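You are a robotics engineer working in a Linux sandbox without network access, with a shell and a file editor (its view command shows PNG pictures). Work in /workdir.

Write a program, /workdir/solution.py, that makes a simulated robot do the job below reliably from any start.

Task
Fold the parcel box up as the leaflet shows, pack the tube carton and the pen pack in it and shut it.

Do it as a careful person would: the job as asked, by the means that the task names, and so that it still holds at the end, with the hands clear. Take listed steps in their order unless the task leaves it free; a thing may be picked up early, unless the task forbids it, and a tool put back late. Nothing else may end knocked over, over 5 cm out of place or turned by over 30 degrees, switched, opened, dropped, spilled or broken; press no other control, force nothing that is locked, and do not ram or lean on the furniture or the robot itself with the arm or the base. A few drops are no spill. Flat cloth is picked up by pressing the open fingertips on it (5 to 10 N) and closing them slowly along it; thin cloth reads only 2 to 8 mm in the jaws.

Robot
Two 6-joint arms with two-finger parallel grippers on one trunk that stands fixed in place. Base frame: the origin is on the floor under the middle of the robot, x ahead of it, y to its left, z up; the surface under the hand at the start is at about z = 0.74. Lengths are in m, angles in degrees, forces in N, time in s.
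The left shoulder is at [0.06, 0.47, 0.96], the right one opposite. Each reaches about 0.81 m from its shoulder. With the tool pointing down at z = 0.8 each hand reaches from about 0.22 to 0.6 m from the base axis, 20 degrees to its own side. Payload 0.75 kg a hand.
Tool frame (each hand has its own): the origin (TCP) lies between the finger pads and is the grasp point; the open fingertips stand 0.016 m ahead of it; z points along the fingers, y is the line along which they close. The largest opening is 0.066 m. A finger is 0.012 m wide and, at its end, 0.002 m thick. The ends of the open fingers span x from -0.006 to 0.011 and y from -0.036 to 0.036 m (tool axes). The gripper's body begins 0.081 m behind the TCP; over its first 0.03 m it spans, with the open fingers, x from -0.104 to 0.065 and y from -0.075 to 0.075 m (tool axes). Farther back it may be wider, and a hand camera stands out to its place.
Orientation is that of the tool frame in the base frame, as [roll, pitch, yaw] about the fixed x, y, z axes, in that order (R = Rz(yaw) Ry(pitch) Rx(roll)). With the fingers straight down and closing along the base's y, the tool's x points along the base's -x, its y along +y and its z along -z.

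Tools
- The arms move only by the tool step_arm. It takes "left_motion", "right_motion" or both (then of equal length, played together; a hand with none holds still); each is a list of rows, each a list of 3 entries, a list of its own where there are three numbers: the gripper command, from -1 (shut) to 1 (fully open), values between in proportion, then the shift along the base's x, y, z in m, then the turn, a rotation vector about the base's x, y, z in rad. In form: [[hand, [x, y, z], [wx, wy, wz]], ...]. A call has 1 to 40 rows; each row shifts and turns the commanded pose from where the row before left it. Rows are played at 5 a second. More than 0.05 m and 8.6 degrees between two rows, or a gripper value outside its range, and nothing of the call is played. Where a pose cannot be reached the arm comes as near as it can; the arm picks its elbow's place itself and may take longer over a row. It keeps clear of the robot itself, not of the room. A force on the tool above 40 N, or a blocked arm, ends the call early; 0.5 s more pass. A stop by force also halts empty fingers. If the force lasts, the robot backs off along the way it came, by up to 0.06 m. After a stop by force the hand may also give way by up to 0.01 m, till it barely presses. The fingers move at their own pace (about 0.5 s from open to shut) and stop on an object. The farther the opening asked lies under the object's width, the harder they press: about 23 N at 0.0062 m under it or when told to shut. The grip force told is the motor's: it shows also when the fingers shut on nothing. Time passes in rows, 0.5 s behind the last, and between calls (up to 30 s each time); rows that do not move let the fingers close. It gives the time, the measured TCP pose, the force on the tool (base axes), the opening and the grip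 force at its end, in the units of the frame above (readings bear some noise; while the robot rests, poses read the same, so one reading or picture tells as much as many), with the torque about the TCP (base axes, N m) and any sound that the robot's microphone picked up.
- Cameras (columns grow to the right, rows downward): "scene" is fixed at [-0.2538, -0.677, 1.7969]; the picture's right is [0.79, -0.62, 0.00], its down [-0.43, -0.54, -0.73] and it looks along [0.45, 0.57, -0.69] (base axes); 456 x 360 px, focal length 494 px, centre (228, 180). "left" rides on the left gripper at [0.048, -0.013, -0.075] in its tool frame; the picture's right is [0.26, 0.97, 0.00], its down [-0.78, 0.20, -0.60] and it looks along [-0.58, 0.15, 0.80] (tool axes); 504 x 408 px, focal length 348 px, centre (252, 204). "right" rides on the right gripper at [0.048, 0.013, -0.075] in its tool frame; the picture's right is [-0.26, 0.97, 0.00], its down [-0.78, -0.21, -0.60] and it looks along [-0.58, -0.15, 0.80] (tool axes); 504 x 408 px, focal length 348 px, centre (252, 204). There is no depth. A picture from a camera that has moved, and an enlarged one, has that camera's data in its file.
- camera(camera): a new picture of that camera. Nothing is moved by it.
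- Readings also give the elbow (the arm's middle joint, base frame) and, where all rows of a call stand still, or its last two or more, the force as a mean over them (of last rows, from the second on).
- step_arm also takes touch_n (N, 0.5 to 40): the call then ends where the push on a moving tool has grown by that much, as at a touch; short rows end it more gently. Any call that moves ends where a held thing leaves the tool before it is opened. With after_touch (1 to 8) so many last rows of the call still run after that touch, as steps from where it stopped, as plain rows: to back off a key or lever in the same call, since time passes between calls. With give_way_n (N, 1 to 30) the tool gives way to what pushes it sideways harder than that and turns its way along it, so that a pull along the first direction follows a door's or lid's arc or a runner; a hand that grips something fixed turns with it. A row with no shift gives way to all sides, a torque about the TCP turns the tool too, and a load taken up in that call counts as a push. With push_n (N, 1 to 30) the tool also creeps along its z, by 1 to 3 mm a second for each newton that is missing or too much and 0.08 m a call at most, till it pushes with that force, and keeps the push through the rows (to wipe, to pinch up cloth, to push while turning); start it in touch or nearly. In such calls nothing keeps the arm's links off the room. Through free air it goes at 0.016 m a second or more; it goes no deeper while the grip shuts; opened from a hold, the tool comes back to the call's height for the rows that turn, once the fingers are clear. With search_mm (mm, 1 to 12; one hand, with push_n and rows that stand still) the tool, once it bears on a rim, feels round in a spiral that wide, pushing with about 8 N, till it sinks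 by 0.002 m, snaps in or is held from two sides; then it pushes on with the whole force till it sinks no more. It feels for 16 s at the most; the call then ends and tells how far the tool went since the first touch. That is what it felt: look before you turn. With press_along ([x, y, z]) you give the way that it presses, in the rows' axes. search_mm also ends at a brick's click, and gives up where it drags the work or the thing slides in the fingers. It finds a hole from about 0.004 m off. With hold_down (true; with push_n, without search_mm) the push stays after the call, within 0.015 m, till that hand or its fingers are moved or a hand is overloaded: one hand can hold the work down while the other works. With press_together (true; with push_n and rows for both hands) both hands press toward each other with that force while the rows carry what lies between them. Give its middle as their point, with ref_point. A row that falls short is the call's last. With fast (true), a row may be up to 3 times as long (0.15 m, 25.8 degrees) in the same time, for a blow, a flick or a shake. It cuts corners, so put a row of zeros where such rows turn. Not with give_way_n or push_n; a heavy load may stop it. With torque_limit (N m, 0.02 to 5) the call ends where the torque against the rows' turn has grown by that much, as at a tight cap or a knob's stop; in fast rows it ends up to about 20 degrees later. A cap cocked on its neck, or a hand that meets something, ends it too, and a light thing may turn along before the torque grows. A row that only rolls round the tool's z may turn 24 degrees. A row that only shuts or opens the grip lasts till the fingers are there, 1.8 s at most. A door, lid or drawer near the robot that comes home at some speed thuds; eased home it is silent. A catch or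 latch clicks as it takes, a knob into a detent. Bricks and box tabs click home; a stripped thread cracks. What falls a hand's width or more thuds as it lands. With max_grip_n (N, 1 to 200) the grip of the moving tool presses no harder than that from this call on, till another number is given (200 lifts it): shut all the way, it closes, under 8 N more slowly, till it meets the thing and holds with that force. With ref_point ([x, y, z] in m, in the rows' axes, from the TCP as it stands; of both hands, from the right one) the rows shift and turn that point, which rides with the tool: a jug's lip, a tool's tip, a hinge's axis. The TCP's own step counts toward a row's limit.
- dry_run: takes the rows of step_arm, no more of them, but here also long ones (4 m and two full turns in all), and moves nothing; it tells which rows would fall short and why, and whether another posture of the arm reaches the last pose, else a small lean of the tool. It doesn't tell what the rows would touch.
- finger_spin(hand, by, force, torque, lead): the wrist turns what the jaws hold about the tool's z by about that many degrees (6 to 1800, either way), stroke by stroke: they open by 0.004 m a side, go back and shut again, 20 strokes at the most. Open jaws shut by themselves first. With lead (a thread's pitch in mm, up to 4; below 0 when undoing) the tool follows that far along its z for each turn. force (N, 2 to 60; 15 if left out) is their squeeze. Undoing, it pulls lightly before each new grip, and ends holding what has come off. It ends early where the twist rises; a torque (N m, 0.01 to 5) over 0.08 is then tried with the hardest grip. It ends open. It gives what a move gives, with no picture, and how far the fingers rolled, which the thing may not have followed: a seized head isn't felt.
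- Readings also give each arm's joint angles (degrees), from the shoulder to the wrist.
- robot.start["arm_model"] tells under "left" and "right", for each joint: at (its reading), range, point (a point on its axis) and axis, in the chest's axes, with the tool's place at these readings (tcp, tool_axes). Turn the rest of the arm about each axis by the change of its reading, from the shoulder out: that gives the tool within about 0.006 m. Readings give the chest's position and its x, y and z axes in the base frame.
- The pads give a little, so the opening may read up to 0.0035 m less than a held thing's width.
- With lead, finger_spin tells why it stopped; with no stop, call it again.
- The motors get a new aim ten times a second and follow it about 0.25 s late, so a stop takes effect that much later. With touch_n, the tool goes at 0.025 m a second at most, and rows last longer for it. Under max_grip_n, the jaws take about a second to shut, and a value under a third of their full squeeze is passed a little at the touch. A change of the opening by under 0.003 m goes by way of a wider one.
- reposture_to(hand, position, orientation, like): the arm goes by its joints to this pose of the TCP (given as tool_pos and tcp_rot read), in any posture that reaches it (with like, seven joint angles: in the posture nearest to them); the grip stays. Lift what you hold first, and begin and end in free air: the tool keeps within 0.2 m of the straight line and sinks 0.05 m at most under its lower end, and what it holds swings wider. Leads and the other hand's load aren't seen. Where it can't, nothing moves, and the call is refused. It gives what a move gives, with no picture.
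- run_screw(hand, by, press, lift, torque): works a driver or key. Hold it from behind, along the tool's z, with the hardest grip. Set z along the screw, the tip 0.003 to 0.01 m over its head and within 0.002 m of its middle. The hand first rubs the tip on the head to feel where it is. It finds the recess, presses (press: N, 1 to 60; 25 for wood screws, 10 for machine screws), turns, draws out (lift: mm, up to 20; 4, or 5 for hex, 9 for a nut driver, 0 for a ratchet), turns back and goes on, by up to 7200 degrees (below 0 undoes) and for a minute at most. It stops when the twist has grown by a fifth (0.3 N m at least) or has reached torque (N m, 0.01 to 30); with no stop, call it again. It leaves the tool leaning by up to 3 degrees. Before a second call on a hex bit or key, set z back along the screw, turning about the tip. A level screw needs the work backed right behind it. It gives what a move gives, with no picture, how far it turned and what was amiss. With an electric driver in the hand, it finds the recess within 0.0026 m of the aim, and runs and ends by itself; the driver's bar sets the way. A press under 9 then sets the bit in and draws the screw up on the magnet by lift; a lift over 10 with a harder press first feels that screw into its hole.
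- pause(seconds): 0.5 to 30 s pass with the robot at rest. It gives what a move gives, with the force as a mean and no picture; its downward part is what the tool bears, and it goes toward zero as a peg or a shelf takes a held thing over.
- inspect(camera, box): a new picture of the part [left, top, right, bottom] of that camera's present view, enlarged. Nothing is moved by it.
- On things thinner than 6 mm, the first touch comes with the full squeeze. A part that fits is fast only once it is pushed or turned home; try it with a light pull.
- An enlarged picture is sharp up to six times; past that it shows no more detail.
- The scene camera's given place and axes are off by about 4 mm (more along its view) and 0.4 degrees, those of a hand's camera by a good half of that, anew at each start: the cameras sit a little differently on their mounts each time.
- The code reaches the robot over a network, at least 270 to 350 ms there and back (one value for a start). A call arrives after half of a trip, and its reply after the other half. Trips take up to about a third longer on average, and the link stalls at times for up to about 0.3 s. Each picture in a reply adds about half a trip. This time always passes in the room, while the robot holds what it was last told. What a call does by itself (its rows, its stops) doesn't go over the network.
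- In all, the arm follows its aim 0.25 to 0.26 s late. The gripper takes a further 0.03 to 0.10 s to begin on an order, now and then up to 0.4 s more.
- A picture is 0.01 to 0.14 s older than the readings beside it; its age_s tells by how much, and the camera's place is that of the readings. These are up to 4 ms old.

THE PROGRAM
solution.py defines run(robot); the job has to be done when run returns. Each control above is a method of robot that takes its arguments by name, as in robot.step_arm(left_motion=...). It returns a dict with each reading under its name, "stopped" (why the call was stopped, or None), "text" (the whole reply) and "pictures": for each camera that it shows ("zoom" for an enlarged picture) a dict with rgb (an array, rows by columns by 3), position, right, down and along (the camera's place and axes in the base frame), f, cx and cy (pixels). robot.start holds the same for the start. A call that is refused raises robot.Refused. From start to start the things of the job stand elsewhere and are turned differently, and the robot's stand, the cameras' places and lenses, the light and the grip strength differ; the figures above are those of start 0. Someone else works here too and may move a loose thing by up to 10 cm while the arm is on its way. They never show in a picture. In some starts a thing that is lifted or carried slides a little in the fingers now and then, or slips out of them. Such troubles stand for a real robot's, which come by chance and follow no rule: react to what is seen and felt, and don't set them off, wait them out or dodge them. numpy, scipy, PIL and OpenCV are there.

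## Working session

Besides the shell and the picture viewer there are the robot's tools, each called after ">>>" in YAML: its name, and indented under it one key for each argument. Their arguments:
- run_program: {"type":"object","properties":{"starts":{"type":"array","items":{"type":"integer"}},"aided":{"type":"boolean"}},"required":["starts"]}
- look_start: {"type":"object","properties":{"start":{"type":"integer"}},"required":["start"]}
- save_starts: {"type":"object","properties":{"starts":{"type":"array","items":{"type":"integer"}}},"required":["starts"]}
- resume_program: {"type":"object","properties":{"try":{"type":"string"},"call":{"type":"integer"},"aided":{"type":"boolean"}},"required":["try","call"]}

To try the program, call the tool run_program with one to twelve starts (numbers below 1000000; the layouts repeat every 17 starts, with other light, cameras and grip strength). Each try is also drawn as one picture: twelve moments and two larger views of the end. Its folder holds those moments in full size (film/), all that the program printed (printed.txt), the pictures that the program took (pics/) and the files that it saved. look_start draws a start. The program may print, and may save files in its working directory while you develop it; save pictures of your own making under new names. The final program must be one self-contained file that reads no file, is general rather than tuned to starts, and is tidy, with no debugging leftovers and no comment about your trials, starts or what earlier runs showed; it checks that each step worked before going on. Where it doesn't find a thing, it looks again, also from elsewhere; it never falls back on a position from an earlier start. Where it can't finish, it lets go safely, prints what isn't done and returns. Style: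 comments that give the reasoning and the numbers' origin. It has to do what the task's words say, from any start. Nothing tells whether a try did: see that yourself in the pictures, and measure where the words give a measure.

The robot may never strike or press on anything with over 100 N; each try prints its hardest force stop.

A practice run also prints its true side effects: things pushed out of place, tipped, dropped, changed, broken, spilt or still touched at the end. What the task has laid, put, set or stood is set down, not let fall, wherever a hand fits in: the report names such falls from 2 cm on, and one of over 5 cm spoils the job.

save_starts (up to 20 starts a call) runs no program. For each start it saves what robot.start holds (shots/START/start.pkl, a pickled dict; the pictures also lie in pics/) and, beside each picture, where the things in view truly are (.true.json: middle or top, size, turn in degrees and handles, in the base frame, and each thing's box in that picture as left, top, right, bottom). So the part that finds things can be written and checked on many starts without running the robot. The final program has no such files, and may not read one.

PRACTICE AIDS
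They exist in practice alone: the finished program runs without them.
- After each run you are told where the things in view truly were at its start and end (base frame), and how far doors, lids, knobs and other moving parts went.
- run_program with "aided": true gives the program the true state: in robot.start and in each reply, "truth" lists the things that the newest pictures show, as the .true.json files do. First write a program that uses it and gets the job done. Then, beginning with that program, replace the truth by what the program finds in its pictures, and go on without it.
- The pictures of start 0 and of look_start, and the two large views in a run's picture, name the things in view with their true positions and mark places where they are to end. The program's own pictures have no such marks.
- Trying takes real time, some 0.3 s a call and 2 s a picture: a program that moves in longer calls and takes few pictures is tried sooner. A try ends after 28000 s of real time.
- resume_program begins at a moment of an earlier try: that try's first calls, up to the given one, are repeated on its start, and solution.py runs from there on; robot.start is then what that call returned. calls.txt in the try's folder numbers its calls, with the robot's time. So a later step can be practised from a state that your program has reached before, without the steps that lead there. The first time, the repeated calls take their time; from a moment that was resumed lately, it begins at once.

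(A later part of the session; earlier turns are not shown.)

>>> run_program:
  starts: [1054,1071,1040,1057,1045,1062,1047,1044,1043,1069,1049,1039]
  aided: true

```text
start 1054: the program ran to its end; ended at 1485 s after 579 calls; force stops 0; side effects: none; picture: runs/073_start1054/film.png
truly, at the start (base frame, m): parcel box middle [0.346, 0.224, 0.741], turned -174.0 degrees; tube carton middle [0.379, 0.504, 0.749], turned 63.0 degrees; pen pack middle [0.402, -0.307, 0.749], turned -64.0 degrees; parcel box right lid wing middle [0.264, 0.008, 0.741], turned to 0.0 degrees (shut 90.0, open 0.0); parcel box lid middle [0.367, 0.022, 0.741], turned to 0.0 degrees (shut 90.0, open 0.0); parcel box right back ear middle [0.244, 0.109, 0.741], turned to 0.0 degrees (shut 90.0, open 0.0); parcel box lid flap middle [0.377, -0.072, 0.741], turned to 0.0 degrees (shut 90.0, open 0.0); parcel box inner wall middle [0.33, 0.379, 0.741], turned to 0.0 degrees (shut 90.0, open 0.0); parcel box back wall middle [0.357, 0.12, 0.741], turned to -0.0 degrees (shut 90.0, open 0.0); parcel box wall top middle [0.333, 0.354, 0.741], turned to -0.0 degrees (shut 90.0, open 0.0); parcel box front wall middle [0.336, 0.328, 0.741], turned to -0.0 degrees (shut 90.0, open 0.0); parcel box left front ear middle [0.449, 0.342, 0.741], turned to -0.0 degrees (shut 90.0, open 0.0); parcel box left lid wing middle [0.471, 0.03, 0.741], turned to 0.0 degrees (shut 90.0, open 0.0); parcel box right front ear middle [0.222, 0.318, 0.741], turned to -0.0 degrees (shut 90.0, open 0.0); parcel box right side middle [0.233, 0.212, 0.741], turned to 0.0 degrees (shut 90.0, open 0.0); parcel box left back ear middle [0.47, 0.133, 0.741], turned to 0.0 degrees (shut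 90.0, open 0.0)
truly, at the end (base frame, m): parcel box middle [0.408, 0.033, 0.741], turned -180.0 degrees; parcel box inside top [0.408, 0.031, 0.743], turned -180.0 degrees; yellow painting shirt middle [0.64, 0.531, 0.778], its own corners (two of the hem, then the upper outer ends) [[0.662, 0.561, 0.745], [0.652, 0.503, 0.745], [0.672, 0.436, 0.745], [0.596, 0.581, 0.745]], the middle of its top edge [0.635, 0.496, 0.804], 17% lying open
truly, parts that move: parcel box right lid wing turns from 90 (shut) to 0 (open) degrees: 0 at the start, 0 to 160.7 on the way, 94.1 at the end; parcel box lid turns from 90 (shut) to 0 (open) degrees: 0 at the start, -0.4 to 93 on the way, 93 at the end; parcel box right back ear turns from 90 (shut) to 0 (open) degrees: 0 at the start, -23.9 to 151.4 on the way, 89.5 at the end; parcel box lid flap turns from 90 (shut) to 0 (open) degrees: 0 at the start, 0 to 137.9 on the way, 86.5 at the end; parcel box inner wall turns from 90 (shut) to 0 (open) degrees: 0 at the start, 0 to 107.6 on the way, 92.4 at the end; parcel box back wall turns from 90 (shut) to 0 (open) degrees: -0 at the start, -1 to 90.6 on the way, 87.2 at the end; parcel box wall top turns from 90 (shut) to 0 (open) degrees: -0 at the start, -0 to 101.2 on the way, 86.7 at the end; parcel box front wall turns from 90 (shut) to 0 (open) degrees: -0 at the start, -0.1 to 91.2 on the way, 89.4 at the end
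ALL DONE | END FW=89 WT=87 IW=92 BW=87 LID=93 FL=86 FS=90 FFE=90 FBE=89 FaW=97 NS=90 NFE=90 NBE=90 NW=94 @0.408,0.033,90

start 1071: the program ran to its end; ended at 1485 s after 578 calls; force stops 0; side effects: none; picture: runs/073_start1071/film.png
truly, at the start (base frame, m): parcel box middle [0.346, 0.224, 0.741], turned -174.0 degrees; tube carton middle [0.379, 0.504, 0.749], turned 63.0 degrees; parcel box inside top [0.346, 0.223, 0.743], turned -174.0 degrees; pen pack middle [0.402, -0.307, 0.749], turned -64.0 degrees; parcel box inner wall middle [0.33, 0.379, 0.741], turned to 0.0 degrees (shut 90.0, open 0.0); parcel box wall top middle [0.333, 0.354, 0.741], turned to -0.0 degrees (shut 90.0, open 0.0); parcel box front wall middle [0.335, 0.328, 0.741], turned to -0.0 degrees (shut 90.0, open 0.0); parcel box right lid wing middle [0.264, 0.008, 0.741], turned to 0.0 degrees (shut 90.0, open 0.0); parcel box left front ear middle [0.449, 0.342, 0.741], turned to -0.0 degrees (shut 90.0, open 0.0); parcel box lid middle [0.367, 0.022, 0.741], turned to 0.0 degrees (shut 90.0, open 0.0); parcel box lid flap middle [0.377, -0.072, 0.741], turned to 0.0 degrees (shut 90.0, open 0.0); parcel box right back ear middle [0.244, 0.109, 0.741], turned to 0.0 degrees (shut 90.0, open 0.0); parcel box back wall middle [0.357, 0.121, 0.741], turned to -0.0 degrees (shut 90.0, open 0.0); parcel box right front ear middle [0.222, 0.319, 0.741], turned to -0.0 degrees (shut 90.0, open 0.0); parcel box left side middle [0.46, 0.236, 0.741], turned to 0.0 degrees (shut 90.0, open 0.0); parcel box left lid wing middle [0.471, 0.03, 0.741], turned to 0.0 degrees (shut 90.0, open 0.0)
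truly, at the end (base frame, m): parcel box middle [0.406, 0.031, 0.741], turned 180.0 degrees; parcel box inside top [0.406, 0.029, 0.743], turned 180.0 degrees; yellow painting shirt middle [0.639, 0.531, 0.778], its own corners (two of the hem, then the upper outer ends) [[0.661, 0.561, 0.745], [0.652, 0.503, 0.745], [0.671, 0.437, 0.745], [0.596, 0.582, 0.745]], the middle of its top edge [0.635, 0.496, 0.804], 17% lying open
truly, parts that move: parcel box inner wall turns from 90 (shut) to 0 (open) degrees: 0 at the start, 0 to 106.6 on the way, 92 at the end; parcel box wall top turns from 90 (shut) to 0 (open) degrees: -0 at the start, -0 to 98.2 on the way, 87.1 at the end; parcel box front wall turns from 90 (shut) to 0 (open) degrees: -0 at the start, -0.1 to 90.5 on the way, 89.4 at the end; parcel box right lid wing turns from 90 (shut) to 0 (open) degrees: 0 at the start, 0 to 156.3 on the way, 91.8 at the end; parcel box left front ear turns from 90 (shut) to 0 (open) degrees: -0 at the start, -52.5 to 142.1 on the way, 89.6 at the end; parcel box lid turns from 90 (shut) to 0 (open) degrees: 0 at the start, -0.3 to 94.5 on the way, 94.5 at the end; parcel box lid flap turns from 90 (shut) to 0 (open) degrees: 0 at the start, 0 to 132.2 on the way, 85.2 at the end; parcel box right back ear turns from 90 (shut) to 0 (open) degrees: 0 at the start, -22 to 151.2 on the way, 89.6 at the end
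ALL DONE | END FW=89 WT=87 IW=92 BW=87 LID=94 FL=85 FS=89 FFE=90 FBE=89 FaW=94 NS=90 NFE=90 NBE=90 NW=92 @0.406,0.031,90

start 1040: the program ran to its end; ended at 1451 s after 582 calls; force stops 0; side effects: none; picture: runs/073_start1040/film.png
truly, at the start (base frame, m): parcel box middle [0.365, 0.232, 0.741], turned 174.0 degrees; tube carton middle [0.404, 0.493, 0.749], turned 114.0 degrees; parcel box inside top [0.364, 0.23, 0.743], turned 174.0 degrees; pen pack middle [0.37, -0.177, 0.749], turned 34.0 degrees; parcel box right lid wing middle [0.239, 0.038, 0.741], turned to 0.0 degrees (shut 90.0, open 0.0); parcel box lid middle [0.343, 0.03, 0.741], turned to 0.0 degrees (shut 90.0, open 0.0); parcel box lid flap middle [0.333, -0.064, 0.741], turned to 0.0 degrees (shut 90.0, open 0.0); parcel box back wall middle [0.353, 0.128, 0.741], turned to -0.0 degrees (shut 90.0, open 0.0); parcel box right back ear middle [0.24, 0.141, 0.741], turned to 0.0 degrees (shut 90.0, open 0.0); parcel box left lid wing middle [0.446, 0.016, 0.741], turned to 0.0 degrees (shut 90.0, open 0.0); parcel box left back ear middle [0.467, 0.117, 0.741], turned to 0.0 degrees (shut 90.0, open 0.0); parcel box right side middle [0.251, 0.244, 0.741], turned to 0.0 degrees (shut 90.0, open 0.0); parcel box left side middle [0.478, 0.22, 0.741], turned to 0.0 degrees (shut 90.0, open 0.0); parcel box front wall middle [0.376, 0.336, 0.741], turned to -0.0 degrees (shut 90.0, open 0.0); parcel box right front ear middle [0.263, 0.35, 0.741], turned to -0.0 degrees (shut 90.0, open 0.0); parcel box wall top middle [0.379, 0.361, 0.741], turned to -0.0 degrees (shut 90.0, open 0.0)
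truly, at the end (base frame, m): parcel box middle [0.392, 0.039, 0.741], turned 180.0 degrees; parcel box inside top [0.392, 0.038, 0.743], turned 180.0 degrees
truly, parts that move: parcel box right lid wing turns from 90 (shut) to 0 (open) degrees: 0 at the start, 0 to 163.4 on the way, 96.1 at the end; parcel box lid turns from 90 (shut) to 0 (open) degrees: 0 at the start, -0.4 to 93.5 on the way, 93.5 at the end; parcel box lid flap turns from 90 (shut) to 0 (open) degrees: 0 at the start, 0 to 136.1 on the way, 86 at the end; parcel box back wall turns from 90 (shut) to 0 (open) degrees: -0 at the start, -1.3 to 90.6 on the way, 87.3 at the end; parcel box right back ear turns from 90 (shut) to 0 (open) degrees: 0 at the start, -29.1 to 150.6 on the way, 89.4 at the end; parcel box left lid wing turns from 90 (shut) to 0 (open) degrees: 0 at the start, 0 to 165 on the way, 94.5 at the end; parcel box left back ear turns from 90 (shut) to 0 (open) degrees: 0 at the start, -11.4 to 150.8 on the way, 89.4 at the end; parcel box right side turns from 90 (shut) to 0 (open) degrees: 0 at the start, 0 to 147 on the way, 90 at the end
ALL DONE | END FW=89 WT=87 IW=92 BW=87 LID=94 FL=86 FS=90 FFE=90 FBE=89 FaW=94 NS=90 NFE=90 NBE=89 NW=96 @0.392,0.039,90

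start 1057: the program ran to its end; ended at 1458 s after 567 calls; force stops 0; side effects: none; picture: runs/073_start1057/film.png
truly, at the start (base frame, m): parcel box middle [0.365, 0.232, 0.741], turned 174.0 degrees; tube carton middle [0.404, 0.493, 0.749], turned 114.0 degrees; pen pack middle [0.37, -0.177, 0.749], turned 34.0 degrees; parcel box right lid wing middle [0.239, 0.038, 0.741], turned to 0.0 degrees (shut 90.0, open 0.0); parcel box lid middle [0.343, 0.03, 0.741], turned to 0.0 degrees (shut 90.0, open 0.0); parcel box right back ear middle [0.24, 0.141, 0.741], turned to 0.0 degrees (shut 90.0, open 0.0); parcel box back wall middle [0.353, 0.128, 0.741], turned to -0.0 degrees (shut 90.0, open 0.0); parcel box lid flap middle [0.333, -0.064, 0.741], turned to 0.0 degrees (shut 90.0, open 0.0); parcel box left lid wing middle [0.446, 0.015, 0.741], turned to 0.0 degrees (shut 90.0, open 0.0); parcel box inner wall middle [0.381, 0.386, 0.741], turned to 0.0 degrees (shut 90.0, open 0.0); parcel box left back ear middle [0.467, 0.116, 0.741], turned to 0.0 degrees (shut 90.0, open 0.0); parcel box wall top middle [0.379, 0.361, 0.741], turned to -0.0 degrees (shut 90.0, open 0.0); parcel box right side middle [0.251, 0.244, 0.741], turned to 0.0 degrees (shut 90.0, open 0.0); parcel box right front ear middle [0.263, 0.35, 0.741], turned to -0.0 degrees (shut 90.0, open 0.0); parcel box front wall middle [0.376, 0.335, 0.741], turned to -0.0 degrees (shut 90.0, open 0.0); parcel box left side middle [0.478, 0.219, 0.741], turned to 0.0 degrees (shut 90.0, open 0.0)
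truly, at the end (base frame, m): parcel box middle [0.399, 0.035, 0.741], turned -180.0 degrees; parcel box inside top [0.399, 0.034, 0.743], turned -180.0 degrees
truly, parts that move: parcel box right lid wing turns from 90 (shut) to 0 (open) degrees: 0 at the start, 0 to 162.9 on the way, 95.8 at the end; parcel box lid turns from 90 (shut) to 0 (open) degrees: 0 at the start, -0.4 to 94.4 on the way, 94.4 at the end; parcel box right back ear turns from 90 (shut) to 0 (open) degrees: 0 at the start, -25.5 to 151.2 on the way, 89.9 at the end; parcel box back wall turns from 90 (shut) to 0 (open) degrees: -0 at the start, -1.3 to 90.6 on the way, 87.4 at the end; parcel box lid flap turns from 90 (shut) to 0 (open) degrees: 0 at the start, 0 to 131.1 on the way, 85.2 at the end; parcel box left lid wing turns from 90 (shut) to 0 (open) degrees: 0 at the start, 0 to 164.8 on the way, 96.2 at the end; parcel box inner wall turns from 90 (shut) to 0 (open) degrees: 0 at the start, -0.3 to 107.1 on the way, 92.4 at the end; parcel box left back ear turns from 90 (shut) to 0 (open) degrees: 0 at the start, -11.4 to 151.5 on the way, 89.8 at the end
ALL DONE | END FW=89 WT=87 IW=92 BW=87 LID=94 FL=85 FS=90 FFE=90 FBE=90 FaW=96 NS=90 NFE=90 NBE=90 NW=96 @0.399,0.035,90

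start 1045: the program ran to its end; ended at 1508 s after 592 calls; force stops 0; side effects: none; picture: runs/073_start1045/film.png
truly, at the start (base frame, m): parcel box middle [0.444, 0.202, 0.741], turned 162.0 degrees; tube carton middle [0.5, 0.485, 0.749], turned 7.0 degrees; parcel box inside top [0.443, 0.201, 0.743], turned 162.0 degrees; pen pack middle [0.39, -0.206, 0.749], turned 81.0 degrees; parcel box right front ear middle [0.369, 0.339, 0.741], turned to -0.0 degrees (shut 90.0, open 0.0); parcel box right side middle [0.335, 0.238, 0.741], turned to 0.0 degrees (shut 90.0, open 0.0); parcel box lid flap middle [0.35, -0.08, 0.741], turned to 0.0 degrees (shut 90.0, open 0.0); parcel box lid middle [0.38, 0.009, 0.741], turned to 0.0 degrees (shut 90.0, open 0.0); parcel box right lid wing middle [0.28, 0.039, 0.741], turned to 0.0 degrees (shut 90.0, open 0.0); parcel box front wall middle [0.477, 0.301, 0.741], turned to -0.0 degrees (shut 90.0, open 0.0); parcel box wall top middle [0.485, 0.326, 0.741], turned to -0.0 degrees (shut 90.0, open 0.0); parcel box left lid wing middle [0.478, -0.026, 0.741], turned to 0.0 degrees (shut 90.0, open 0.0); parcel box inner wall middle [0.493, 0.35, 0.741], turned to 0.0 degrees (shut 90.0, open 0.0); parcel box back wall middle [0.411, 0.103, 0.741], turned to -0.0 degrees (shut 90.0, open 0.0); parcel box right back ear middle [0.303, 0.14, 0.741], turned to 0.0 degrees (shut 90.0, open 0.0); parcel box left back ear middle [0.519, 0.068, 0.741], turned to 0.0 degrees (shut 90.0, open 0.0)
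truly, at the end (base frame, m): parcel box middle [0.391, 0.032, 0.741], turned 180.0 degrees; parcel box inside top [0.391, 0.03, 0.743], turned 180.0 degrees
truly, parts that move: parcel box right front ear turns from 90 (shut) to 0 (open) degrees: -0 at the start, -33.9 to 144 on the way, 89.6 at the end; parcel box right side turns from 90 (shut) to 0 (open) degrees: 0 at the start, 0 to 146.2 on the way, 89.6 at the end; parcel box lid flap turns from 90 (shut) to 0 (open) degrees: 0 at the start, 0 to 134.2 on the way, 86.1 at the end; parcel box lid turns from 90 (shut) to 0 (open) degrees: 0 at the start, -0.3 to 93.4 on the way, 93.4 at the end; parcel box right lid wing turns from 90 (shut) to 0 (open) degrees: 0 at the start, 0 to 163.1 on the way, 95.1 at the end; parcel box front wall turns from 90 (shut) to 0 (open) degrees: -0 at the start, -0.2 to 91.2 on the way, 89.3 at the end; parcel box wall top turns from 90 (shut) to 0 (open) degrees: -0 at the start, -0 to 99.6 on the way, 87.3 at the end; parcel box left lid wing turns from 90 (shut) to 0 (open) degrees: 0 at the start, 0 to 167.6 on the way, 97.5 at the end
ALL DONE | END FW=89 WT=87 IW=92 BW=87 LID=93 FL=86 FS=90 FFE=90 FBE=89 FaW=98 NS=90 NFE=90 NBE=89 NW=95 @0.391,0.032,90

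start 1062: the program ran to its end; ended at 1551 s after 594 calls; force stops 0; side effects: none; picture: runs/073_start1062/film.png
truly, at the start (base frame, m): parcel box middle [0.444, 0.202, 0.741], turned 162.0 degrees; tube carton middle [0.5, 0.485, 0.749], turned 7.0 degrees; parcel box inside top [0.443, 0.201, 0.743], turned 162.0 degrees; pen pack middle [0.39, -0.206, 0.749], turned 81.0 degrees; parcel box right lid wing middle [0.28, 0.039, 0.741], turned to 0.0 degrees (shut 90.0, open 0.0); parcel box lid middle [0.38, 0.009, 0.741], turned to 0.0 degrees (shut 90.0, open 0.0); parcel box lid flap middle [0.35, -0.08, 0.741], turned to 0.0 degrees (shut 90.0, open 0.0); parcel box right back ear middle [0.303, 0.14, 0.741], turned to 0.0 degrees (shut 90.0, open 0.0); parcel box right front ear middle [0.369, 0.339, 0.741], turned to -0.0 degrees (shut 90.0, open 0.0); parcel box back wall middle [0.411, 0.103, 0.741], turned to -0.0 degrees (shut 90.0, open 0.0); parcel box front wall middle [0.477, 0.301, 0.741], turned to -0.0 degrees (shut 90.0, open 0.0); parcel box wall top middle [0.485, 0.326, 0.741], turned to -0.0 degrees (shut 90.0, open 0.0); parcel box inner wall middle [0.493, 0.35, 0.741], turned to 0.0 degrees (shut 90.0, open 0.0); parcel box right side middle [0.335, 0.238, 0.741], turned to 0.0 degrees (shut 90.0, open 0.0); parcel box left lid wing middle [0.478, -0.026, 0.741], turned to 0.0 degrees (shut 90.0, open 0.0); parcel box left back ear middle [0.519, 0.068, 0.741], turned to 0.0 degrees (shut 90.0, open 0.0)
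truly, at the end (base frame, m): parcel box middle [0.393, 0.037, 0.741], turned -180.0 degrees; parcel box inside top [0.393, 0.036, 0.743], turned -180.0 degrees
truly, parts that move: parcel box right lid wing turns from 90 (shut) to 0 (open) degrees: 0 at the start, 0 to 159 on the way, 93.7 at the end; parcel box lid turns from 90 (shut) to 0 (open) degrees: 0 at the start, -0.4 to 93.9 on the way, 93.9 at the end; parcel box lid flap turns from 90 (shut) to 0 (open) degrees: 0 at the start, 0 to 134.6 on the way, 85.7 at the end; parcel box right back ear turns from 90 (shut) to 0 (open) degrees: 0 at the start, -29.5 to 151.1 on the way, 89.5 at the end; parcel box right front ear turns from 90 (shut) to 0 (open) degrees: -0 at the start, -34.1 to 143.9 on the way, 89.6 at the end; parcel box back wall turns from 90 (shut) to 0 (open) degrees: -0 at the start, -0.2 to 90.6 on the way, 87.3 at the end; parcel box front wall turns from 90 (shut) to 0 (open) degrees: -0 at the start, -0.2 to 90.6 on the way, 89.4 at the end; parcel box wall top turns from 90 (shut) to 0 (open) degrees: -0 at the start, -0 to 102.5 on the way, 86 at the end
ALL DONE | END FW=89 WT=86 IW=93 BW=87 LID=94 FL=86 FS=90 FFE=90 FBE=89 FaW=98 NS=90 NFE=90 NBE=90 NW=94 @0.393,0.037,90

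start 1047: the program ran to its end; ended at 1528 s after 592 calls; force stops 0; side effects: none; picture: runs/073_start1047/film.png
truly, at the start (base frame, m): parcel box middle [0.289, 0.129, 0.741], turned 178.0 degrees; tube carton middle [0.357, 0.44, 0.749], turned -118.0 degrees; parcel box inside top [0.289, 0.128, 0.743], turned 178.0 degrees; pen pack middle [0.376, -0.247, 0.749], turned 85.0 degrees; parcel box back wall middle [0.285, 0.025, 0.741], turned to -0.0 degrees (shut 90.0, open 0.0); parcel box lid middle [0.281, -0.074, 0.741], turned to 0.0 degrees (shut 90.0, open 0.0); parcel box left front ear middle [0.407, 0.232, 0.741], turned to -0.0 degrees (shut 90.0, open 0.0); parcel box inner wall middle [0.295, 0.285, 0.741], turned to 0.0 degrees (shut 90.0, open 0.0); parcel box left lid wing middle [0.385, -0.081, 0.741], turned to 0.0 degrees (shut 90.0, open 0.0); parcel box wall top middle [0.294, 0.259, 0.741], turned to -0.0 degrees (shut 90.0, open 0.0); parcel box left back ear middle [0.399, 0.021, 0.741], turned to 0.0 degrees (shut 90.0, open 0.0); parcel box front wall middle [0.293, 0.234, 0.741], turned to -0.0 degrees (shut 90.0, open 0.0); parcel box lid flap middle [0.278, -0.168, 0.741], turned to 0.0 degrees (shut 90.0, open 0.0); parcel box left side middle [0.403, 0.125, 0.741], turned to 0.0 degrees (shut 90.0, open 0.0); yellow painting shirt middle [0.64, 0.481, 0.778], its own corners (two of the hem, then the upper outer ends) [[0.662, 0.511, 0.745], [0.652, 0.453, 0.745], [0.672, 0.386, 0.745], [0.596, 0.531, 0.745]], the middle of its top edge [0.635, 0.446, 0.804], 17% lying open; parcel box leaflet middle [0.669, 0.126, 0.873], turned -90.0 degrees
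truly, at the end (base frame, m): 
truly, parts that move: parcel box back wall turns from 90 (shut) to 0 (open) degrees: -0 at the start, -1.2 to 90.6 on the way, 87.4 at the end; parcel box lid turns from 90 (shut) to 0 (open) degrees: 0 at the start, -0.4 to 94.7 on the way, 94.7 at the end; parcel box left front ear turns from 90 (shut) to 0 (open) degrees: -0 at the start, -49.3 to 142 on the way, 89.6 at the end; parcel box inner wall turns from 90 (shut) to 0 (open) degrees: 0 at the start, -0.9 to 103.1 on the way, 93.1 at the end; parcel box left lid wing turns from 90 (shut) to 0 (open) degrees: 0 at the start, 0 to 163 on the way, 93 at the end; parcel box wall top turns from 90 (shut) to 0 (open) degrees: -0 at the start, -0 to 101.6 on the way, 86 at the end; parcel box left back ear turns from 90 (shut) to 0 (open) degrees: 0 at the start, -11.4 to 149.8 on the way, 89.5 at the end; parcel box front wall turns from 90 (shut) to 0 (open) degrees: -0 at the start, -0.1 to 90.9 on the way, 89.4 at the end
ALL DONE | END FW=89 WT=86 IW=93 BW=87 LID=95 FL=85 FS=90 FFE=90 FBE=90 FaW=93 NS=90 NFE=90 NBE=89 NW=94 @0.397,0.039,91

start 1044: the program ran to its end; ended at 1560 s after 611 calls; force stops 0; side effects: none; picture: runs/073_start1044/film.png
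truly, at the start (base frame, m): parcel box middle [0.325, 0.047, 0.741], turned -158.0 degrees; tube carton middle [0.34, 0.37, 0.749], turned -16.0 degrees; parcel box inside top [0.325, 0.045, 0.743], turned -158.0 degrees; pen pack middle [0.425, -0.402, 0.749], turned 73.0 degrees; parcel box front wall middle [0.286, 0.143, 0.741], turned to -0.0 degrees (shut 90.0, open 0.0); parcel box wall top middle [0.277, 0.168, 0.741], turned to -0.0 degrees (shut 90.0, open 0.0); parcel box inner wall middle [0.267, 0.191, 0.741], turned to 0.0 degrees (shut 90.0, open 0.0); parcel box right lid wing middle [0.304, -0.184, 0.741], turned to 0.0 degrees (shut 90.0, open 0.0); parcel box lid middle [0.4, -0.142, 0.741], turned to 0.0 degrees (shut 90.0, open 0.0); parcel box left front ear middle [0.391, 0.188, 0.741], turned to -0.0 degrees (shut 90.0, open 0.0); parcel box back wall middle [0.363, -0.05, 0.741], turned to -0.0 degrees (shut 90.0, open 0.0); parcel box right back ear middle [0.257, -0.092, 0.741], turned to 0.0 degrees (shut 90.0, open 0.0); parcel box left side middle [0.431, 0.089, 0.741], turned to 0.0 degrees (shut 90.0, open 0.0); parcel box right front ear middle [0.179, 0.104, 0.741], turned to -0.0 degrees (shut 90.0, open 0.0); parcel box right side middle [0.219, 0.004, 0.741], turned to 0.0 degrees (shut 90.0, open 0.0); parcel box lid flap middle [0.435, -0.23, 0.741], turned to 0.0 degrees (shut 90.0, open 0.0)
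truly, at the end (base frame, m): parcel box middle [0.385, 0.039, 0.741], turned -179.0 degrees; parcel box inside top [0.385, 0.037, 0.743], turned -179.0 degrees
truly, parts that move: parcel box front wall turns from 90 (shut) to 0 (open) degrees: -0 at the start, -0.1 to 90.4 on the way, 89.4 at the end; parcel box wall top turns from 90 (shut) to 0 (open) degrees: -0 at the start, -0 to 103.6 on the way, 86.6 at the end; parcel box inner wall turns from 90 (shut) to 0 (open) degrees: 0 at the start, 0 to 108.6 on the way, 92.5 at the end; parcel box right lid wing turns from 90 (shut) to 0 (open) degrees: 0 at the start, 0 to 159 on the way, 93.5 at the end; parcel box lid turns from 90 (shut) to 0 (open) degrees: 0 at the start, -0.7 to 95 on the way, 95 at the end; parcel box left front ear turns from 90 (shut) to 0 (open) degrees: -0 at the start, -55 to 143.5 on the way, 89.6 at the end; parcel box back wall turns from 90 (shut) to 0 (open) degrees: -0 at the start, -1.6 to 90.6 on the way, 87.4 at the end; parcel box right back ear turns from 90 (shut) to 0 (open) degrees: 0 at the start, -26.7 to 151 on the way, 89.4 at the end
ALL DONE | END FW=89 WT=87 IW=92 BW=87 LID=95 FL=85 FS=89 FFE=90 FBE=89 FaW=97 NS=90 NFE=90 NBE=89 NW=94 @0.385,0.039,91

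start 1043: the program ran to its end; ended at 1421 s after 546 calls; force stops 0; side effects: none; picture: runs/073_start1043/film.png
truly, at the start (base frame, m): parcel box middle [0.431, 0.041, 0.741], turned 158.0 degrees; tube carton middle [0.367, 0.386, 0.749], turned 37.0 degrees; parcel box inside top [0.43, 0.04, 0.743], turned 158.0 degrees; pen pack middle [0.467, -0.343, 0.749], turned -60.0 degrees; parcel box right front ear middle [0.366, 0.183, 0.741], turned to -0.0 degrees (shut 90.0, open 0.0); parcel box back wall middle [0.391, -0.055, 0.741], turned to -0.0 degrees (shut 90.0, open 0.0); parcel box lid middle [0.354, -0.147, 0.741], turned to 0.0 degrees (shut 90.0, open 0.0); parcel box right lid wing middle [0.256, -0.11, 0.741], turned to 0.0 degrees (shut 90.0, open 0.0); parcel box right back ear middle [0.286, -0.012, 0.741], turned to 0.0 degrees (shut 90.0, open 0.0); parcel box right side middle [0.325, 0.085, 0.741], turned to 0.0 degrees (shut 90.0, open 0.0); parcel box wall top middle [0.48, 0.162, 0.741], turned to -0.0 degrees (shut 90.0, open 0.0); parcel box front wall middle [0.47, 0.138, 0.741], turned to -0.0 degrees (shut 90.0, open 0.0); parcel box inner wall middle [0.49, 0.185, 0.741], turned to 0.0 degrees (shut 90.0, open 0.0); parcel box left lid wing middle [0.449, -0.189, 0.741], turned to 0.0 degrees (shut 90.0, open 0.0); parcel box lid flap middle [0.318, -0.234, 0.741], turned to 0.0 degrees (shut 90.0, open 0.0); parcel box left back ear middle [0.497, -0.098, 0.741], turned to 0.0 degrees (shut 90.0, open 0.0)
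truly, at the end (base frame, m): parcel box middle [0.392, 0.039, 0.741], turned 180.0 degrees; parcel box inside top [0.392, 0.037, 0.743], turned 180.0 degrees
truly, parts that move: parcel box right front ear turns from 90 (shut) to 0 (open) degrees: -0 at the start, -34.7 to 143.8 on the way, 89.6 at the end; parcel box back wall turns from 90 (shut) to 0 (open) degrees: -0 at the start, -1 to 90.6 on the way, 87.3 at the end; parcel box lid turns from 90 (shut) to 0 (open) degrees: 0 at the start, -0.3 to 94.4 on the way, 94.4 at the end; parcel box right lid wing turns from 90 (shut) to 0 (open) degrees: 0 at the start, 0 to 162.2 on the way, 95.4 at the end; parcel box right back ear turns from 90 (shut) to 0 (open) degrees: 0 at the start, -27.9 to 150.4 on the way, 89.4 at the end; parcel box right side turns from 90 (shut) to 0 (open) degrees: 0 at the start, 0 to 146.6 on the way, 89.9 at the end; parcel box wall top turns from 90 (shut) to 0 (open) degrees: -0 at the start, -0 to 104.3 on the way, 87.7 at the end; parcel box front wall turns from 90 (shut) to 0 (open) degrees: -0 at the start, -0.1 to 90.9 on the way, 89.4 at the end
ALL DONE | END FW=89 WT=88 IW=91 BW=87 LID=94 FL=85 FS=90 FFE=90 FBE=89 FaW=95 NS=90 NFE=90 NBE=89 NW=95 @0.392,0.039,90

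start 1069: the program ran to its end; ended at 1194 s after 451 calls; force stops 3, the hardest at 40 N; side effects: none; picture: runs/073_start1069/film.png
truly, at the start (base frame, m): parcel box middle [0.41, -0.077, 0.741], turned 30.0 degrees; tube carton middle [0.329, 0.355, 0.749], turned -30.0 degrees; parcel box inside top [0.409, -0.075, 0.743], turned 30.0 degrees; pen pack middle [0.338, -0.344, 0.749], turned -99.0 degrees; parcel box lid middle [0.307, 0.099, 0.741], turned to 0.0 degrees (shut 90.0, open 0.0); parcel box left front ear middle [0.365, -0.226, 0.741], turned to -0.0 degrees (shut 90.0, open 0.0); parcel box right lid wing middle [0.395, 0.154, 0.741], turned to 0.0 degrees (shut 90.0, open 0.0); parcel box left side middle [0.311, -0.134, 0.741], turned to 0.0 degrees (shut 90.0, open 0.0); parcel box lid flap middle [0.259, 0.18, 0.741], turned to 0.0 degrees (shut 90.0, open 0.0); parcel box front wall middle [0.462, -0.167, 0.741], turned to -0.0 degrees (shut 90.0, open 0.0); parcel box back wall middle [0.357, 0.013, 0.741], turned to -0.0 degrees (shut 90.0, open 0.0); parcel box wall top middle [0.475, -0.189, 0.741], turned to -0.0 degrees (shut 90.0, open 0.0); parcel box inner wall middle [0.488, -0.211, 0.741], turned to 0.0 degrees (shut 90.0, open 0.0); parcel box left lid wing middle [0.215, 0.049, 0.741], turned to 0.0 degrees (shut 90.0, open 0.0); parcel box right back ear middle [0.455, 0.07, 0.741], turned to 0.0 degrees (shut 90.0, open 0.0); parcel box left back ear middle [0.259, -0.045, 0.741], turned to 0.0 degrees (shut 90.0, open 0.0)
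truly, at the end (base frame, m): parcel box middle [0.394, -0.167, 0.741], turned -5.0 degrees; tube carton middle [0.391, 0.4, 0.749], turned 0.0 degrees; parcel box inside top [0.394, -0.165, 0.743], turned -5.0 degrees; pen pack middle [0.389, -0.39, 0.749], turned 179.0 degrees; parcel box wall top middle [0.387, -0.245, 0.787], turned to 88.9 degrees (shut 90.0, open 0.0); parcel box front wall middle [0.387, -0.249, 0.764], turned to 89.3 degrees (shut 90.0, open 0.0); parcel box inner wall middle [0.388, -0.242, 0.765], turned to 90.2 degrees (shut 90.0, open 0.0); parcel box left side middle [0.302, -0.16, 0.764], turned to 89.5 degrees (shut 90.0, open 0.0); parcel box right side middle [0.485, -0.175, 0.764], turned to 89.2 degrees (shut 90.0, open 0.0); parcel box left back ear middle [0.334, -0.084, 0.764], turned to 89.8 degrees (shut 90.0, open 0.0)
truly, parts that move: parcel box lid turns from 90 (shut) to 0 (open) degrees: 0 at the start, -0.3 to 23.6 on the way, 3.1 at the end; parcel box left front ear turns from 90 (shut) to 0 (open) degrees: -0 at the start, -33.9 to 142.9 on the way, 89.6 at the end; parcel box right lid wing turns from 90 (shut) to 0 (open) degrees: 0 at the start, 0 to 0.3 on the way, 0.2 at the end; parcel box left side turns from 90 (shut) to 0 (open) degrees: 0 at the start, 0 to 145.7 on the way, 89.5 at the end; parcel box lid flap turns from 90 (shut) to 0 (open) degrees: 0 at the start, 0 to 1.3 on the way, 1.2 at the end; parcel box front wall turns from 90 (shut) to 0 (open) degrees: -0 at the start, -0.2 to 90.5 on the way, 89.3 at the end; parcel box back wall turns from 90 (shut) to 0 (open) degrees: -0 at the start, -1 to 90.6 on the way, 5.2 at the end; parcel box wall top turns from 90 (shut) to 0 (open) degrees: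 -0 at the start, -0 to 104.3 on the way, 88.9 at the end
FAILED in folding the wings and the flap: the near wing is at 61 degrees | END FW=89 WT=89 IW=90 BW=5 LID=3 FS=89 FFE=90 FBE=89 NS=90 NFE=90 NBE=90 NW=62 @0.394,-0.167,-95

start 1049: the program ran to its end; ended at 1418 s after 560 calls; force stops 0; side effects: none; picture: runs/073_start1049/film.png
truly, at the start (base frame, m): parcel box middle [0.403, 0.109, 0.741], turned 148.0 degrees; tube carton middle [0.506, 0.403, 0.749], turned -112.0 degrees; parcel box inside top [0.402, 0.108, 0.743], turned 148.0 degrees; pen pack middle [0.338, -0.331, 0.749], turned -57.0 degrees; parcel box inner wall middle [0.485, 0.242, 0.741], turned to 0.0 degrees (shut 90.0, open 0.0); parcel box lid middle [0.297, -0.064, 0.741], turned to 0.0 degrees (shut 90.0, open 0.0); parcel box wall top middle [0.471, 0.22, 0.741], turned to -0.0 degrees (shut 90.0, open 0.0); parcel box front wall middle [0.458, 0.198, 0.741], turned to -0.0 degrees (shut 90.0, open 0.0); parcel box lid flap middle [0.247, -0.144, 0.741], turned to 0.0 degrees (shut 90.0, open 0.0); parcel box back wall middle [0.348, 0.021, 0.741], turned to -0.0 degrees (shut 90.0, open 0.0); parcel box left lid wing middle [0.384, -0.121, 0.741], turned to 0.0 degrees (shut 90.0, open 0.0); parcel box left back ear middle [0.446, -0.039, 0.741], turned to 0.0 degrees (shut 90.0, open 0.0); yellow painting shirt middle [0.69, 0.431, 0.778], its own corners (two of the hem, then the upper outer ends) [[0.712, 0.461, 0.745], [0.702, 0.403, 0.745], [0.722, 0.336, 0.745], [0.646, 0.481, 0.745]], the middle of its top edge [0.685, 0.396, 0.804], 17% lying open; washing basket middle [0.695, 0.42, 0.77], turned -90.0 degrees; parcel box left front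 ear middle [0.556, 0.141, 0.741], turned to -0.0 degrees (shut 90.0, open 0.0); parcel box left side middle [0.5, 0.049, 0.741], turned to 0.0 degrees (shut 90.0, open 0.0)
truly, at the end (base frame, m): 
truly, parts that move: parcel box inner wall turns from 90 (shut) to 0 (open) degrees: 0 at the start, 0 to 105.3 on the way, 91.5 at the end; parcel box lid turns from 90 (shut) to 0 (open) degrees: 0 at the start, -0.3 to 94.4 on the way, 94.4 at the end; parcel box wall top turns from 90 (shut) to 0 (open) degrees: -0 at the start, -0 to 103.1 on the way, 87.6 at the end; parcel box front wall turns from 90 (shut) to 0 (open) degrees: -0 at the start, -0.1 to 91.2 on the way, 89.3 at the end; parcel box lid flap turns from 90 (shut) to 0 (open) degrees: 0 at the start, 0 to 127.9 on the way, 85.2 at the end; parcel box back wall turns from 90 (shut) to 0 (open) degrees: -0 at the start, -0.5 to 90.6 on the way, 87.3 at the end; parcel box left lid wing turns from 90 (shut) to 0 (open) degrees: 0 at the start, 0 to 164 on the way, 94.3 at the end; parcel box left back ear turns from 90 (shut) to 0 (open) degrees: 0 at the start, -10 to 150.9 on the way, 89.4 at the end
ALL DONE | END FW=89 WT=88 IW=92 BW=87 LID=94 FL=85 FS=90 FFE=90 FBE=89 FaW=94 NS=90 NFE=90 NBE=89 NW=96 @0.393,0.035,91

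start 1039: the program ran to its end; ended at 1422 s after 553 calls; force stops 0; side effects: none; picture: runs/073_start1039/film.png
truly, at the start (base frame, m): parcel box middle [0.446, 0.065, 0.741], turned 172.0 degrees; tube carton middle [0.328, 0.384, 0.749], turned -169.0 degrees; parcel box inside top [0.446, 0.063, 0.743], turned 172.0 degrees; pen pack middle [0.369, -0.331, 0.749], turned 126.0 degrees; parcel box inner wall middle [0.469, 0.218, 0.741], turned to 0.0 degrees (shut 90.0, open 0.0); parcel box right lid wing middle [0.313, -0.124, 0.741], turned to 0.0 degrees (shut 90.0, open 0.0); parcel box right back ear middle [0.318, -0.021, 0.741], turned to 0.0 degrees (shut 90.0, open 0.0); parcel box wall top middle [0.465, 0.193, 0.741], turned to -0.0 degrees (shut 90.0, open 0.0); parcel box lid middle [0.416, -0.136, 0.741], turned to 0.0 degrees (shut 90.0, open 0.0); parcel box back wall middle [0.431, -0.039, 0.741], turned to -0.0 degrees (shut 90.0, open 0.0); parcel box front wall middle [0.462, 0.168, 0.741], turned to -0.0 degrees (shut 90.0, open 0.0); parcel box right front ear middle [0.349, 0.187, 0.741], turned to -0.0 degrees (shut 90.0, open 0.0); parcel box right side middle [0.333, 0.081, 0.741], turned to 0.0 degrees (shut 90.0, open 0.0); parcel box lid flap middle [0.402, -0.23, 0.741], turned to 0.0 degrees (shut 90.0, open 0.0); parcel box left front ear middle [0.575, 0.153, 0.741], turned to -0.0 degrees (shut 90.0, open 0.0); parcel box left lid wing middle [0.519, -0.155, 0.741], turned to 0.0 degrees (shut 90.0, open 0.0)
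truly, at the end (base frame, m): parcel box inside top [0.393, 0.034, 0.743], turned -179.0 degrees
truly, parts that move: parcel box inner wall turns from 90 (shut) to 0 (open) degrees: 0 at the start, -0.4 to 108.7 on the way, 91.6 at the end; parcel box right lid wing turns from 90 (shut) to 0 (open) degrees: 0 at the start, 0 to 163 on the way, 95.1 at the end; parcel box right back ear turns from 90 (shut) to 0 (open) degrees: 0 at the start, -29 to 149.5 on the way, 89.4 at the end; parcel box wall top turns from 90 (shut) to 0 (open) degrees: -0 at the start, -0 to 103.8 on the way, 87.5 at the end; parcel box lid turns from 90 (shut) to 0 (open) degrees: 0 at the start, -0.3 to 94.6 on the way, 94.6 at the end; parcel box back wall turns from 90 (shut) to 0 (open) degrees: -0 at the start, -0.8 to 90.6 on the way, 87.8 at the end; parcel box front wall turns from 90 (shut) to 0 (open) degrees: -0 at the start, -0.1 to 90.9 on the way, 89.3 at the end; parcel box right front ear turns from 90 (shut) to 0 (open) degrees: -0 at the start, -35.4 to 144.2 on the way, 89.6 at the end
ALL DONE | END FW=89 WT=88 IW=92 BW=88 LID=95 FL=85 FS=90 FFE=90 FBE=89 FaW=98 NS=90 NFE=90 NBE=89 NW=95 @0.393,0.036,91
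```

```bash
cd /workdir; ls; ls runs | tail -15; grep -E "TROUBLE|STOPPED| flat | 105 | 115 | shut |^==" runs/073_start1069/notes.txt | tail -60
```

```text
__pycache__
cal63.pkl
cal8.pkl
dev
final.py
final_v71.py
m.png
m_scene.png
mk.sh
mk2.sh
mkfinal.py
pics
res.pkl
runs
shots
solution.py
src
src_v64
src_v65
src_v68
src_v69
src_v70
src_v71
start0
072_start1048
072_start1052
072_start1053
073_start1039
073_start1040
073_start1043
073_start1044
073_start1045
073_start1047
073_start1049
073_start1054
073_start1057
073_start1062
073_start1069
073_start1071
== 72 t=156 finding the things:  @0.410,-0.077,-60 moved [-0.8 -0.2 -0.1] err [ 3.3 -0.9  0. ] sh 0.99 {}
== 86 t=186 finding the things:  @0.409,-0.064,-78 moved [ 7.1 -5.6 11.6] err [ 3.1 -1.6 -0.4] sh 1.00 {}
== 97 t=211 finding the things:  @0.407,-0.062,-85 moved [ 5.8 -3.6  4.4] err [ 3.8 -1.6 -0.6] sh 1.00 {}
== 132 t=316 raising the near side: NS=86 NFE=-5 NBE=-11 @0.410,-0.064,-85 moved [ 2.7 -1.9  0.2] err [ 3.5 -1.5 -0.3] sh 0.99 {'NS': 84}
== 143 t=342 raising the far side: NS=86 NFE=-5 NBE=-11 @0.365,-0.072,-87 moved [ 8.7 -0.9  2.6] err [ 3.7 -0.9 -0.4] sh 1.00 {}
== 152 t=364 raising the far side: NS=86 NFE=-5 NBE=-11 @0.363,-0.072,-88 moved [ 6.8 -0.8  2.1] err [ 3.8 -0.8  0.1] sh 0.99 {}
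== 187 t=472 raising the far side: FS=84 FFE=-8 NS=86 NFE=-5 NBE=-11 @0.359,-0.076,-90 moved [-4.1 -4.7 -2.6] err [ 3.7 -1.5 -0.5] sh 1.00 {'FS': 83}
== 198 t=498 turning in the front ears: FS=84 FFE=-8 NS=86 NFE=-5 NBE=-11 @0.359,-0.026,-89 moved [ 3.2 -6.7  0.5] err [ 4.2 -0.7 -0.5] sh 0.99 {}
== 219 t=572 turning in the front ears: FS=84 FFE=82 NS=86 NFE=82 NBE=-11 @0.357,-0.029,-89 moved [-3.  -3.1 -0.1] err [ 3.2 -0.8 -0.5] sh 0.99 {'FFE': 84, 'NFE': 83}
== 241 t=663 turning in the back ears: FS=84 FFE=82 FBE=90 NS=86 NFE=82 NBE=90 @0.357,-0.026,-88 moved [0.5 2.1 0.8] err [ 3.7 -1.8 -0.8] sh 1.00 {'FBE': 88, 'NBE': 88}
== 263 t=724 locking the front wall: WT=53 FS=84 FFE=82 FBE=90 NS=86 NFE=82 NBE=90 @0.355,-0.025,-89 moved [-2.1  1.1 -0.1] err [ 3.6 -1.7  0.1] sh 1.00 {'WT': 54}
== 299 t=808 locking the front wall: FW=90 WT=80 IW=99 FS=89 FFE=90 FBE=89 NS=90 NFE=90 NBE=90 @0.355,-0.031,-88 moved [-0.1 -4.6  0.5] err [ 3.5 -0.3 -0.4] sh 0.99 {'FW': 91}
== 319 t=852 raising the back wall: FW=89 WT=90 IW=88 FS=89 FFE=90 FBE=89 NS=90 NFE=90 NBE=90 @0.385,-0.069,-89 moved [-1.1 -0.2  0.1] err [ 3.9 -1.2 -0.9] sh 0.98 {}
== 340 t=917 raising the back wall: FW=89 WT=90 IW=89 BW=38 LID=7 FS=89 FFE=90 FBE=89 NS=90 NFE=90 NBE=90 @0.380,-0.073,-89 moved [-5.1 -3.   0.6] err [ 3.8 -0.1 -0.2] sh 0.98 {'BW': 38}
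== 353 t=956 folding the wings and the flap: FW=89 WT=90 IW=89 BW=3 LID=3 FS=89 FFE=90 FBE=90 NS=90 NFE=90 NBE=90 @0.380,-0.073,-89 moved [-0.3 -0.1 -0.1] err [ 3.5 -0.2 -0.3] sh 0.98 {'BW': 5}
== 361 t=979 folding the wings and the flap: FW=89 WT=90 IW=90 BW=4 LID=4 FS=89 FFE=90 FBE=90 NS=90 NFE=90 NBE=90 @0.402,-0.158,-90 moved [-0.3  0.6 -0.2] err [ 2.7 -1.4 -0.2] sh 0.98 {}
367 flat FW=nan WT=90 IW=90 BW=4 LID=2 FS=89 FFE=nan FBE=90 NS=90 NFE=90 NBE=90 NW=18 @0.408,-0.157,-88 r [ -30.9 -202.7    4.3] F[-1.9  4.5 27.9] w0.0 l [-119.8 -229.5   28.8] F[-1.2 -0.9 -3.4] w65.9
368 105 FW=nan WT=90 IW=90 BW=4 LID=2 FS=89 FFE=nan FBE=90 NS=90 NFE=90 NBE=90 NW=116 @0.409,-0.157,-88 r [ -31.  -202.3    4.4] F[-1.  16.4 32.6] w0.0 l [ -78.5 -233.3   42.1] F[-6.4 -2.6  2. ] w44.7
STOPPED 372 stopped in row 2 (right hand): the force on the tool passed its limit at 40 N (the reading
372 TROUBLE stopped in row 2 (right hand): the force on the tool passed its limit at 40 N (the readings are from after the stop); the commanded pose is now the measured one FW=nan WT=90 IW=90 BW=4 FS=89 FFE=nan FBE=89 NS=90 NFE=90 NBE=90 NW=81 @0.406,-0.163,-92 l [ -95.6 -232.2   40.6] F[-0.7  0.  -0.1] w44.7 r [ -42.2 -209.9    7.2] F[ 0.2 -1.6  0.7] w0.0
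== 380 t=1022 folding the wings and the flap: FW=89 WT=90 IW=90 BW=4 LID=3 FS=89 FFE=90 FBE=89 NS=90 NFE=90 NBE=90 NW=68 @0.405,-0.168,-92 moved [ 3.3 -9.8 -2.5] err [ 3.  -1.3 -0.6] sh 0.96 {'NW': 67}
== 384 t=1030 folding the wings and the flap: FW=89 WT=90 IW=90 BW=4 LID=3 FS=89 FFE=90 FBE=89 NS=90 NFE=90 NBE=90 NW=68 @0.405,-0.168,-92 moved [ 3.3 -9.7 -2.5] err [ 2.9 -1.2 -0.6] sh 0.97 {'NW': 67}
== 393 t=1050 folding the wings and the flap: FW=89 WT=89 IW=90 BW=4 LID=3 FS=89 FFE=90 FBE=89 NS=90 NFE=90 NBE=90 NW=68 @0.402,-0.159,-90 moved [ 0.2 -0.6 -0. ] err [ 3.2 -1.6 -0. ] sh 0.96 {}
397 flat FW=nan WT=89 IW=90 BW=5 LID=2 FS=89 FFE=nan FBE=89 NS=90 NFE=90 NBE=90 NW=68 @0.402,-0.159,-90 r [ -30.6 -201.     4.4] F[-4.9  9.9 31.2] w0.2 l [-120.1 -225.3   34.2] F[-0.4 -0.6  1. ] w65.9
398 105 FW=nan WT=89 IW=90 BW=5 LID=2 FS=89 FFE=nan FBE=89 NS=90 NFE=90 NBE=90 NW=116 @0.402,-0.159,-90 r [ -30.5 -201.2    4.5] F[-1.2 15.3 34. ] w0.2 l [ -74.5 -231.1   48.3] F[-4.5  0.9  2.8] w44.7
STOPPED 401 stopped in row 2 (right hand): the force on the tool passed its limit at 40 N (the reading
401 TROUBLE stopped in row 2 (right hand): the force on the tool passed its limit at 40 N (the readings are from after the stop); the commanded pose is now the measured one FW=nan WT=89 IW=90 BW=4 LID=2 FS=89 FFE=nan FBE=89 NS=90 NFE=90 NBE=90 NW=77 @0.399,-0.164,-93 l [ -96.5 -230.2   43.7] F[-0.8  0.9  1. ] w45.4 r [ -38.4 -207.7    7.7] F[ 1.2 -1.4  1.5] w0.2
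== 409 t=1090 folding the wings and the flap: FW=89 WT=89 IW=90 BW=4 LID=3 FS=89 FFE=90 FBE=89 NS=90 NFE=90 NBE=90 NW=68 @0.401,-0.167,-92 moved [-1.  -8.  -2.4] err [ 3.2 -1.6 -0.4] sh 0.96 {'NW': 67}
== 413 t=1097 folding the wings and the flap: FW=89 WT=89 IW=90 BW=4 LID=3 FS=89 FFE=90 FBE=89 NS=90 NFE=90 NBE=90 NW=68 @0.401,-0.167,-92 moved [-1.1 -7.9 -2.4] err [ 3.2 -1.6 -0.5] sh 0.97 {'NW': 67}
== 421 t=1116 folding the wings and the flap: FW=89 WT=89 IW=90 BW=5 LID=4 FS=89 FFE=90 FBE=89 NS=90 NFE=90 NBE=90 NW=68 @0.399,-0.159,-89 moved [-3.   0.1  0.8] err [ 3.  -0.9 -0.2] sh 0.98 {}
426 flat FW=nan WT=89 IW=90 BW=5 LID=2 FS=89 FFE=nan FBE=89 NS=90 NFE=90 NBE=90 NW=68 @0.399,-0.158,-89 r [ -32.1 -200.9    4.1] F[-3.9  8.5 29.8] w0.0 l [-118.3 -224.    37.6] F[-1.  -1.8  1.3] w65.9
427 105 FW=nan WT=89 IW=90 BW=5 LID=2 FS=89 FFE=nan FBE=89 NS=90 NFE=90 NBE=90 NW=117 @0.399,-0.158,-89 r [ -32.  -201.1    4.2] F[ 0.2 15.3 33.6] w0.0 l [ -72.9 -229.9   49.4] F[-3.9  0.8  3.7] w44.4
STOPPED 431 stopped in row 3 (right hand): the force on the tool passed its limit at 40 N (the reading
431 TROUBLE stopped in row 3 (right hand): the force on the tool passed its limit at 40 N (the readings are from after the stop); the commanded pose is now the measured one FW=nan WT=89 IW=90 BW=5 FS=89 FFE=nan FBE=89 NS=90 NFE=90 NBE=90 NW=76 @0.395,-0.162,-91 l [ -97.9 -229.8   42.2] F[-1.5 -1.2 -0.4] w45.0 r [ -33.8 -207.5    6.6] F[ 1.7 -2.4  0.4] w0.0
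== 439 t=1159 folding the wings and the flap: FW=89 WT=89 IW=90 BW=5 LID=3 FS=89 FFE=90 FBE=89 NS=90 NFE=90 NBE=90 NW=62 @0.394,-0.167,-95 moved [-5.1 -8.4 -5.7] err [ 2.8 -1.3  0. ] sh 0.98 {'NW': 61}
== 443 t=1166 folding the wings and the flap: FW=89 WT=89 IW=90 BW=5 LID=3 FS=89 FFE=90 FBE=89 NS=90 NFE=90 NBE=90 NW=62 @0.394,-0.167,-95 moved [-5.1 -8.3 -5.8] err [ 2.8 -1.2  0. ] sh 0.98 {'NW': 61}
```

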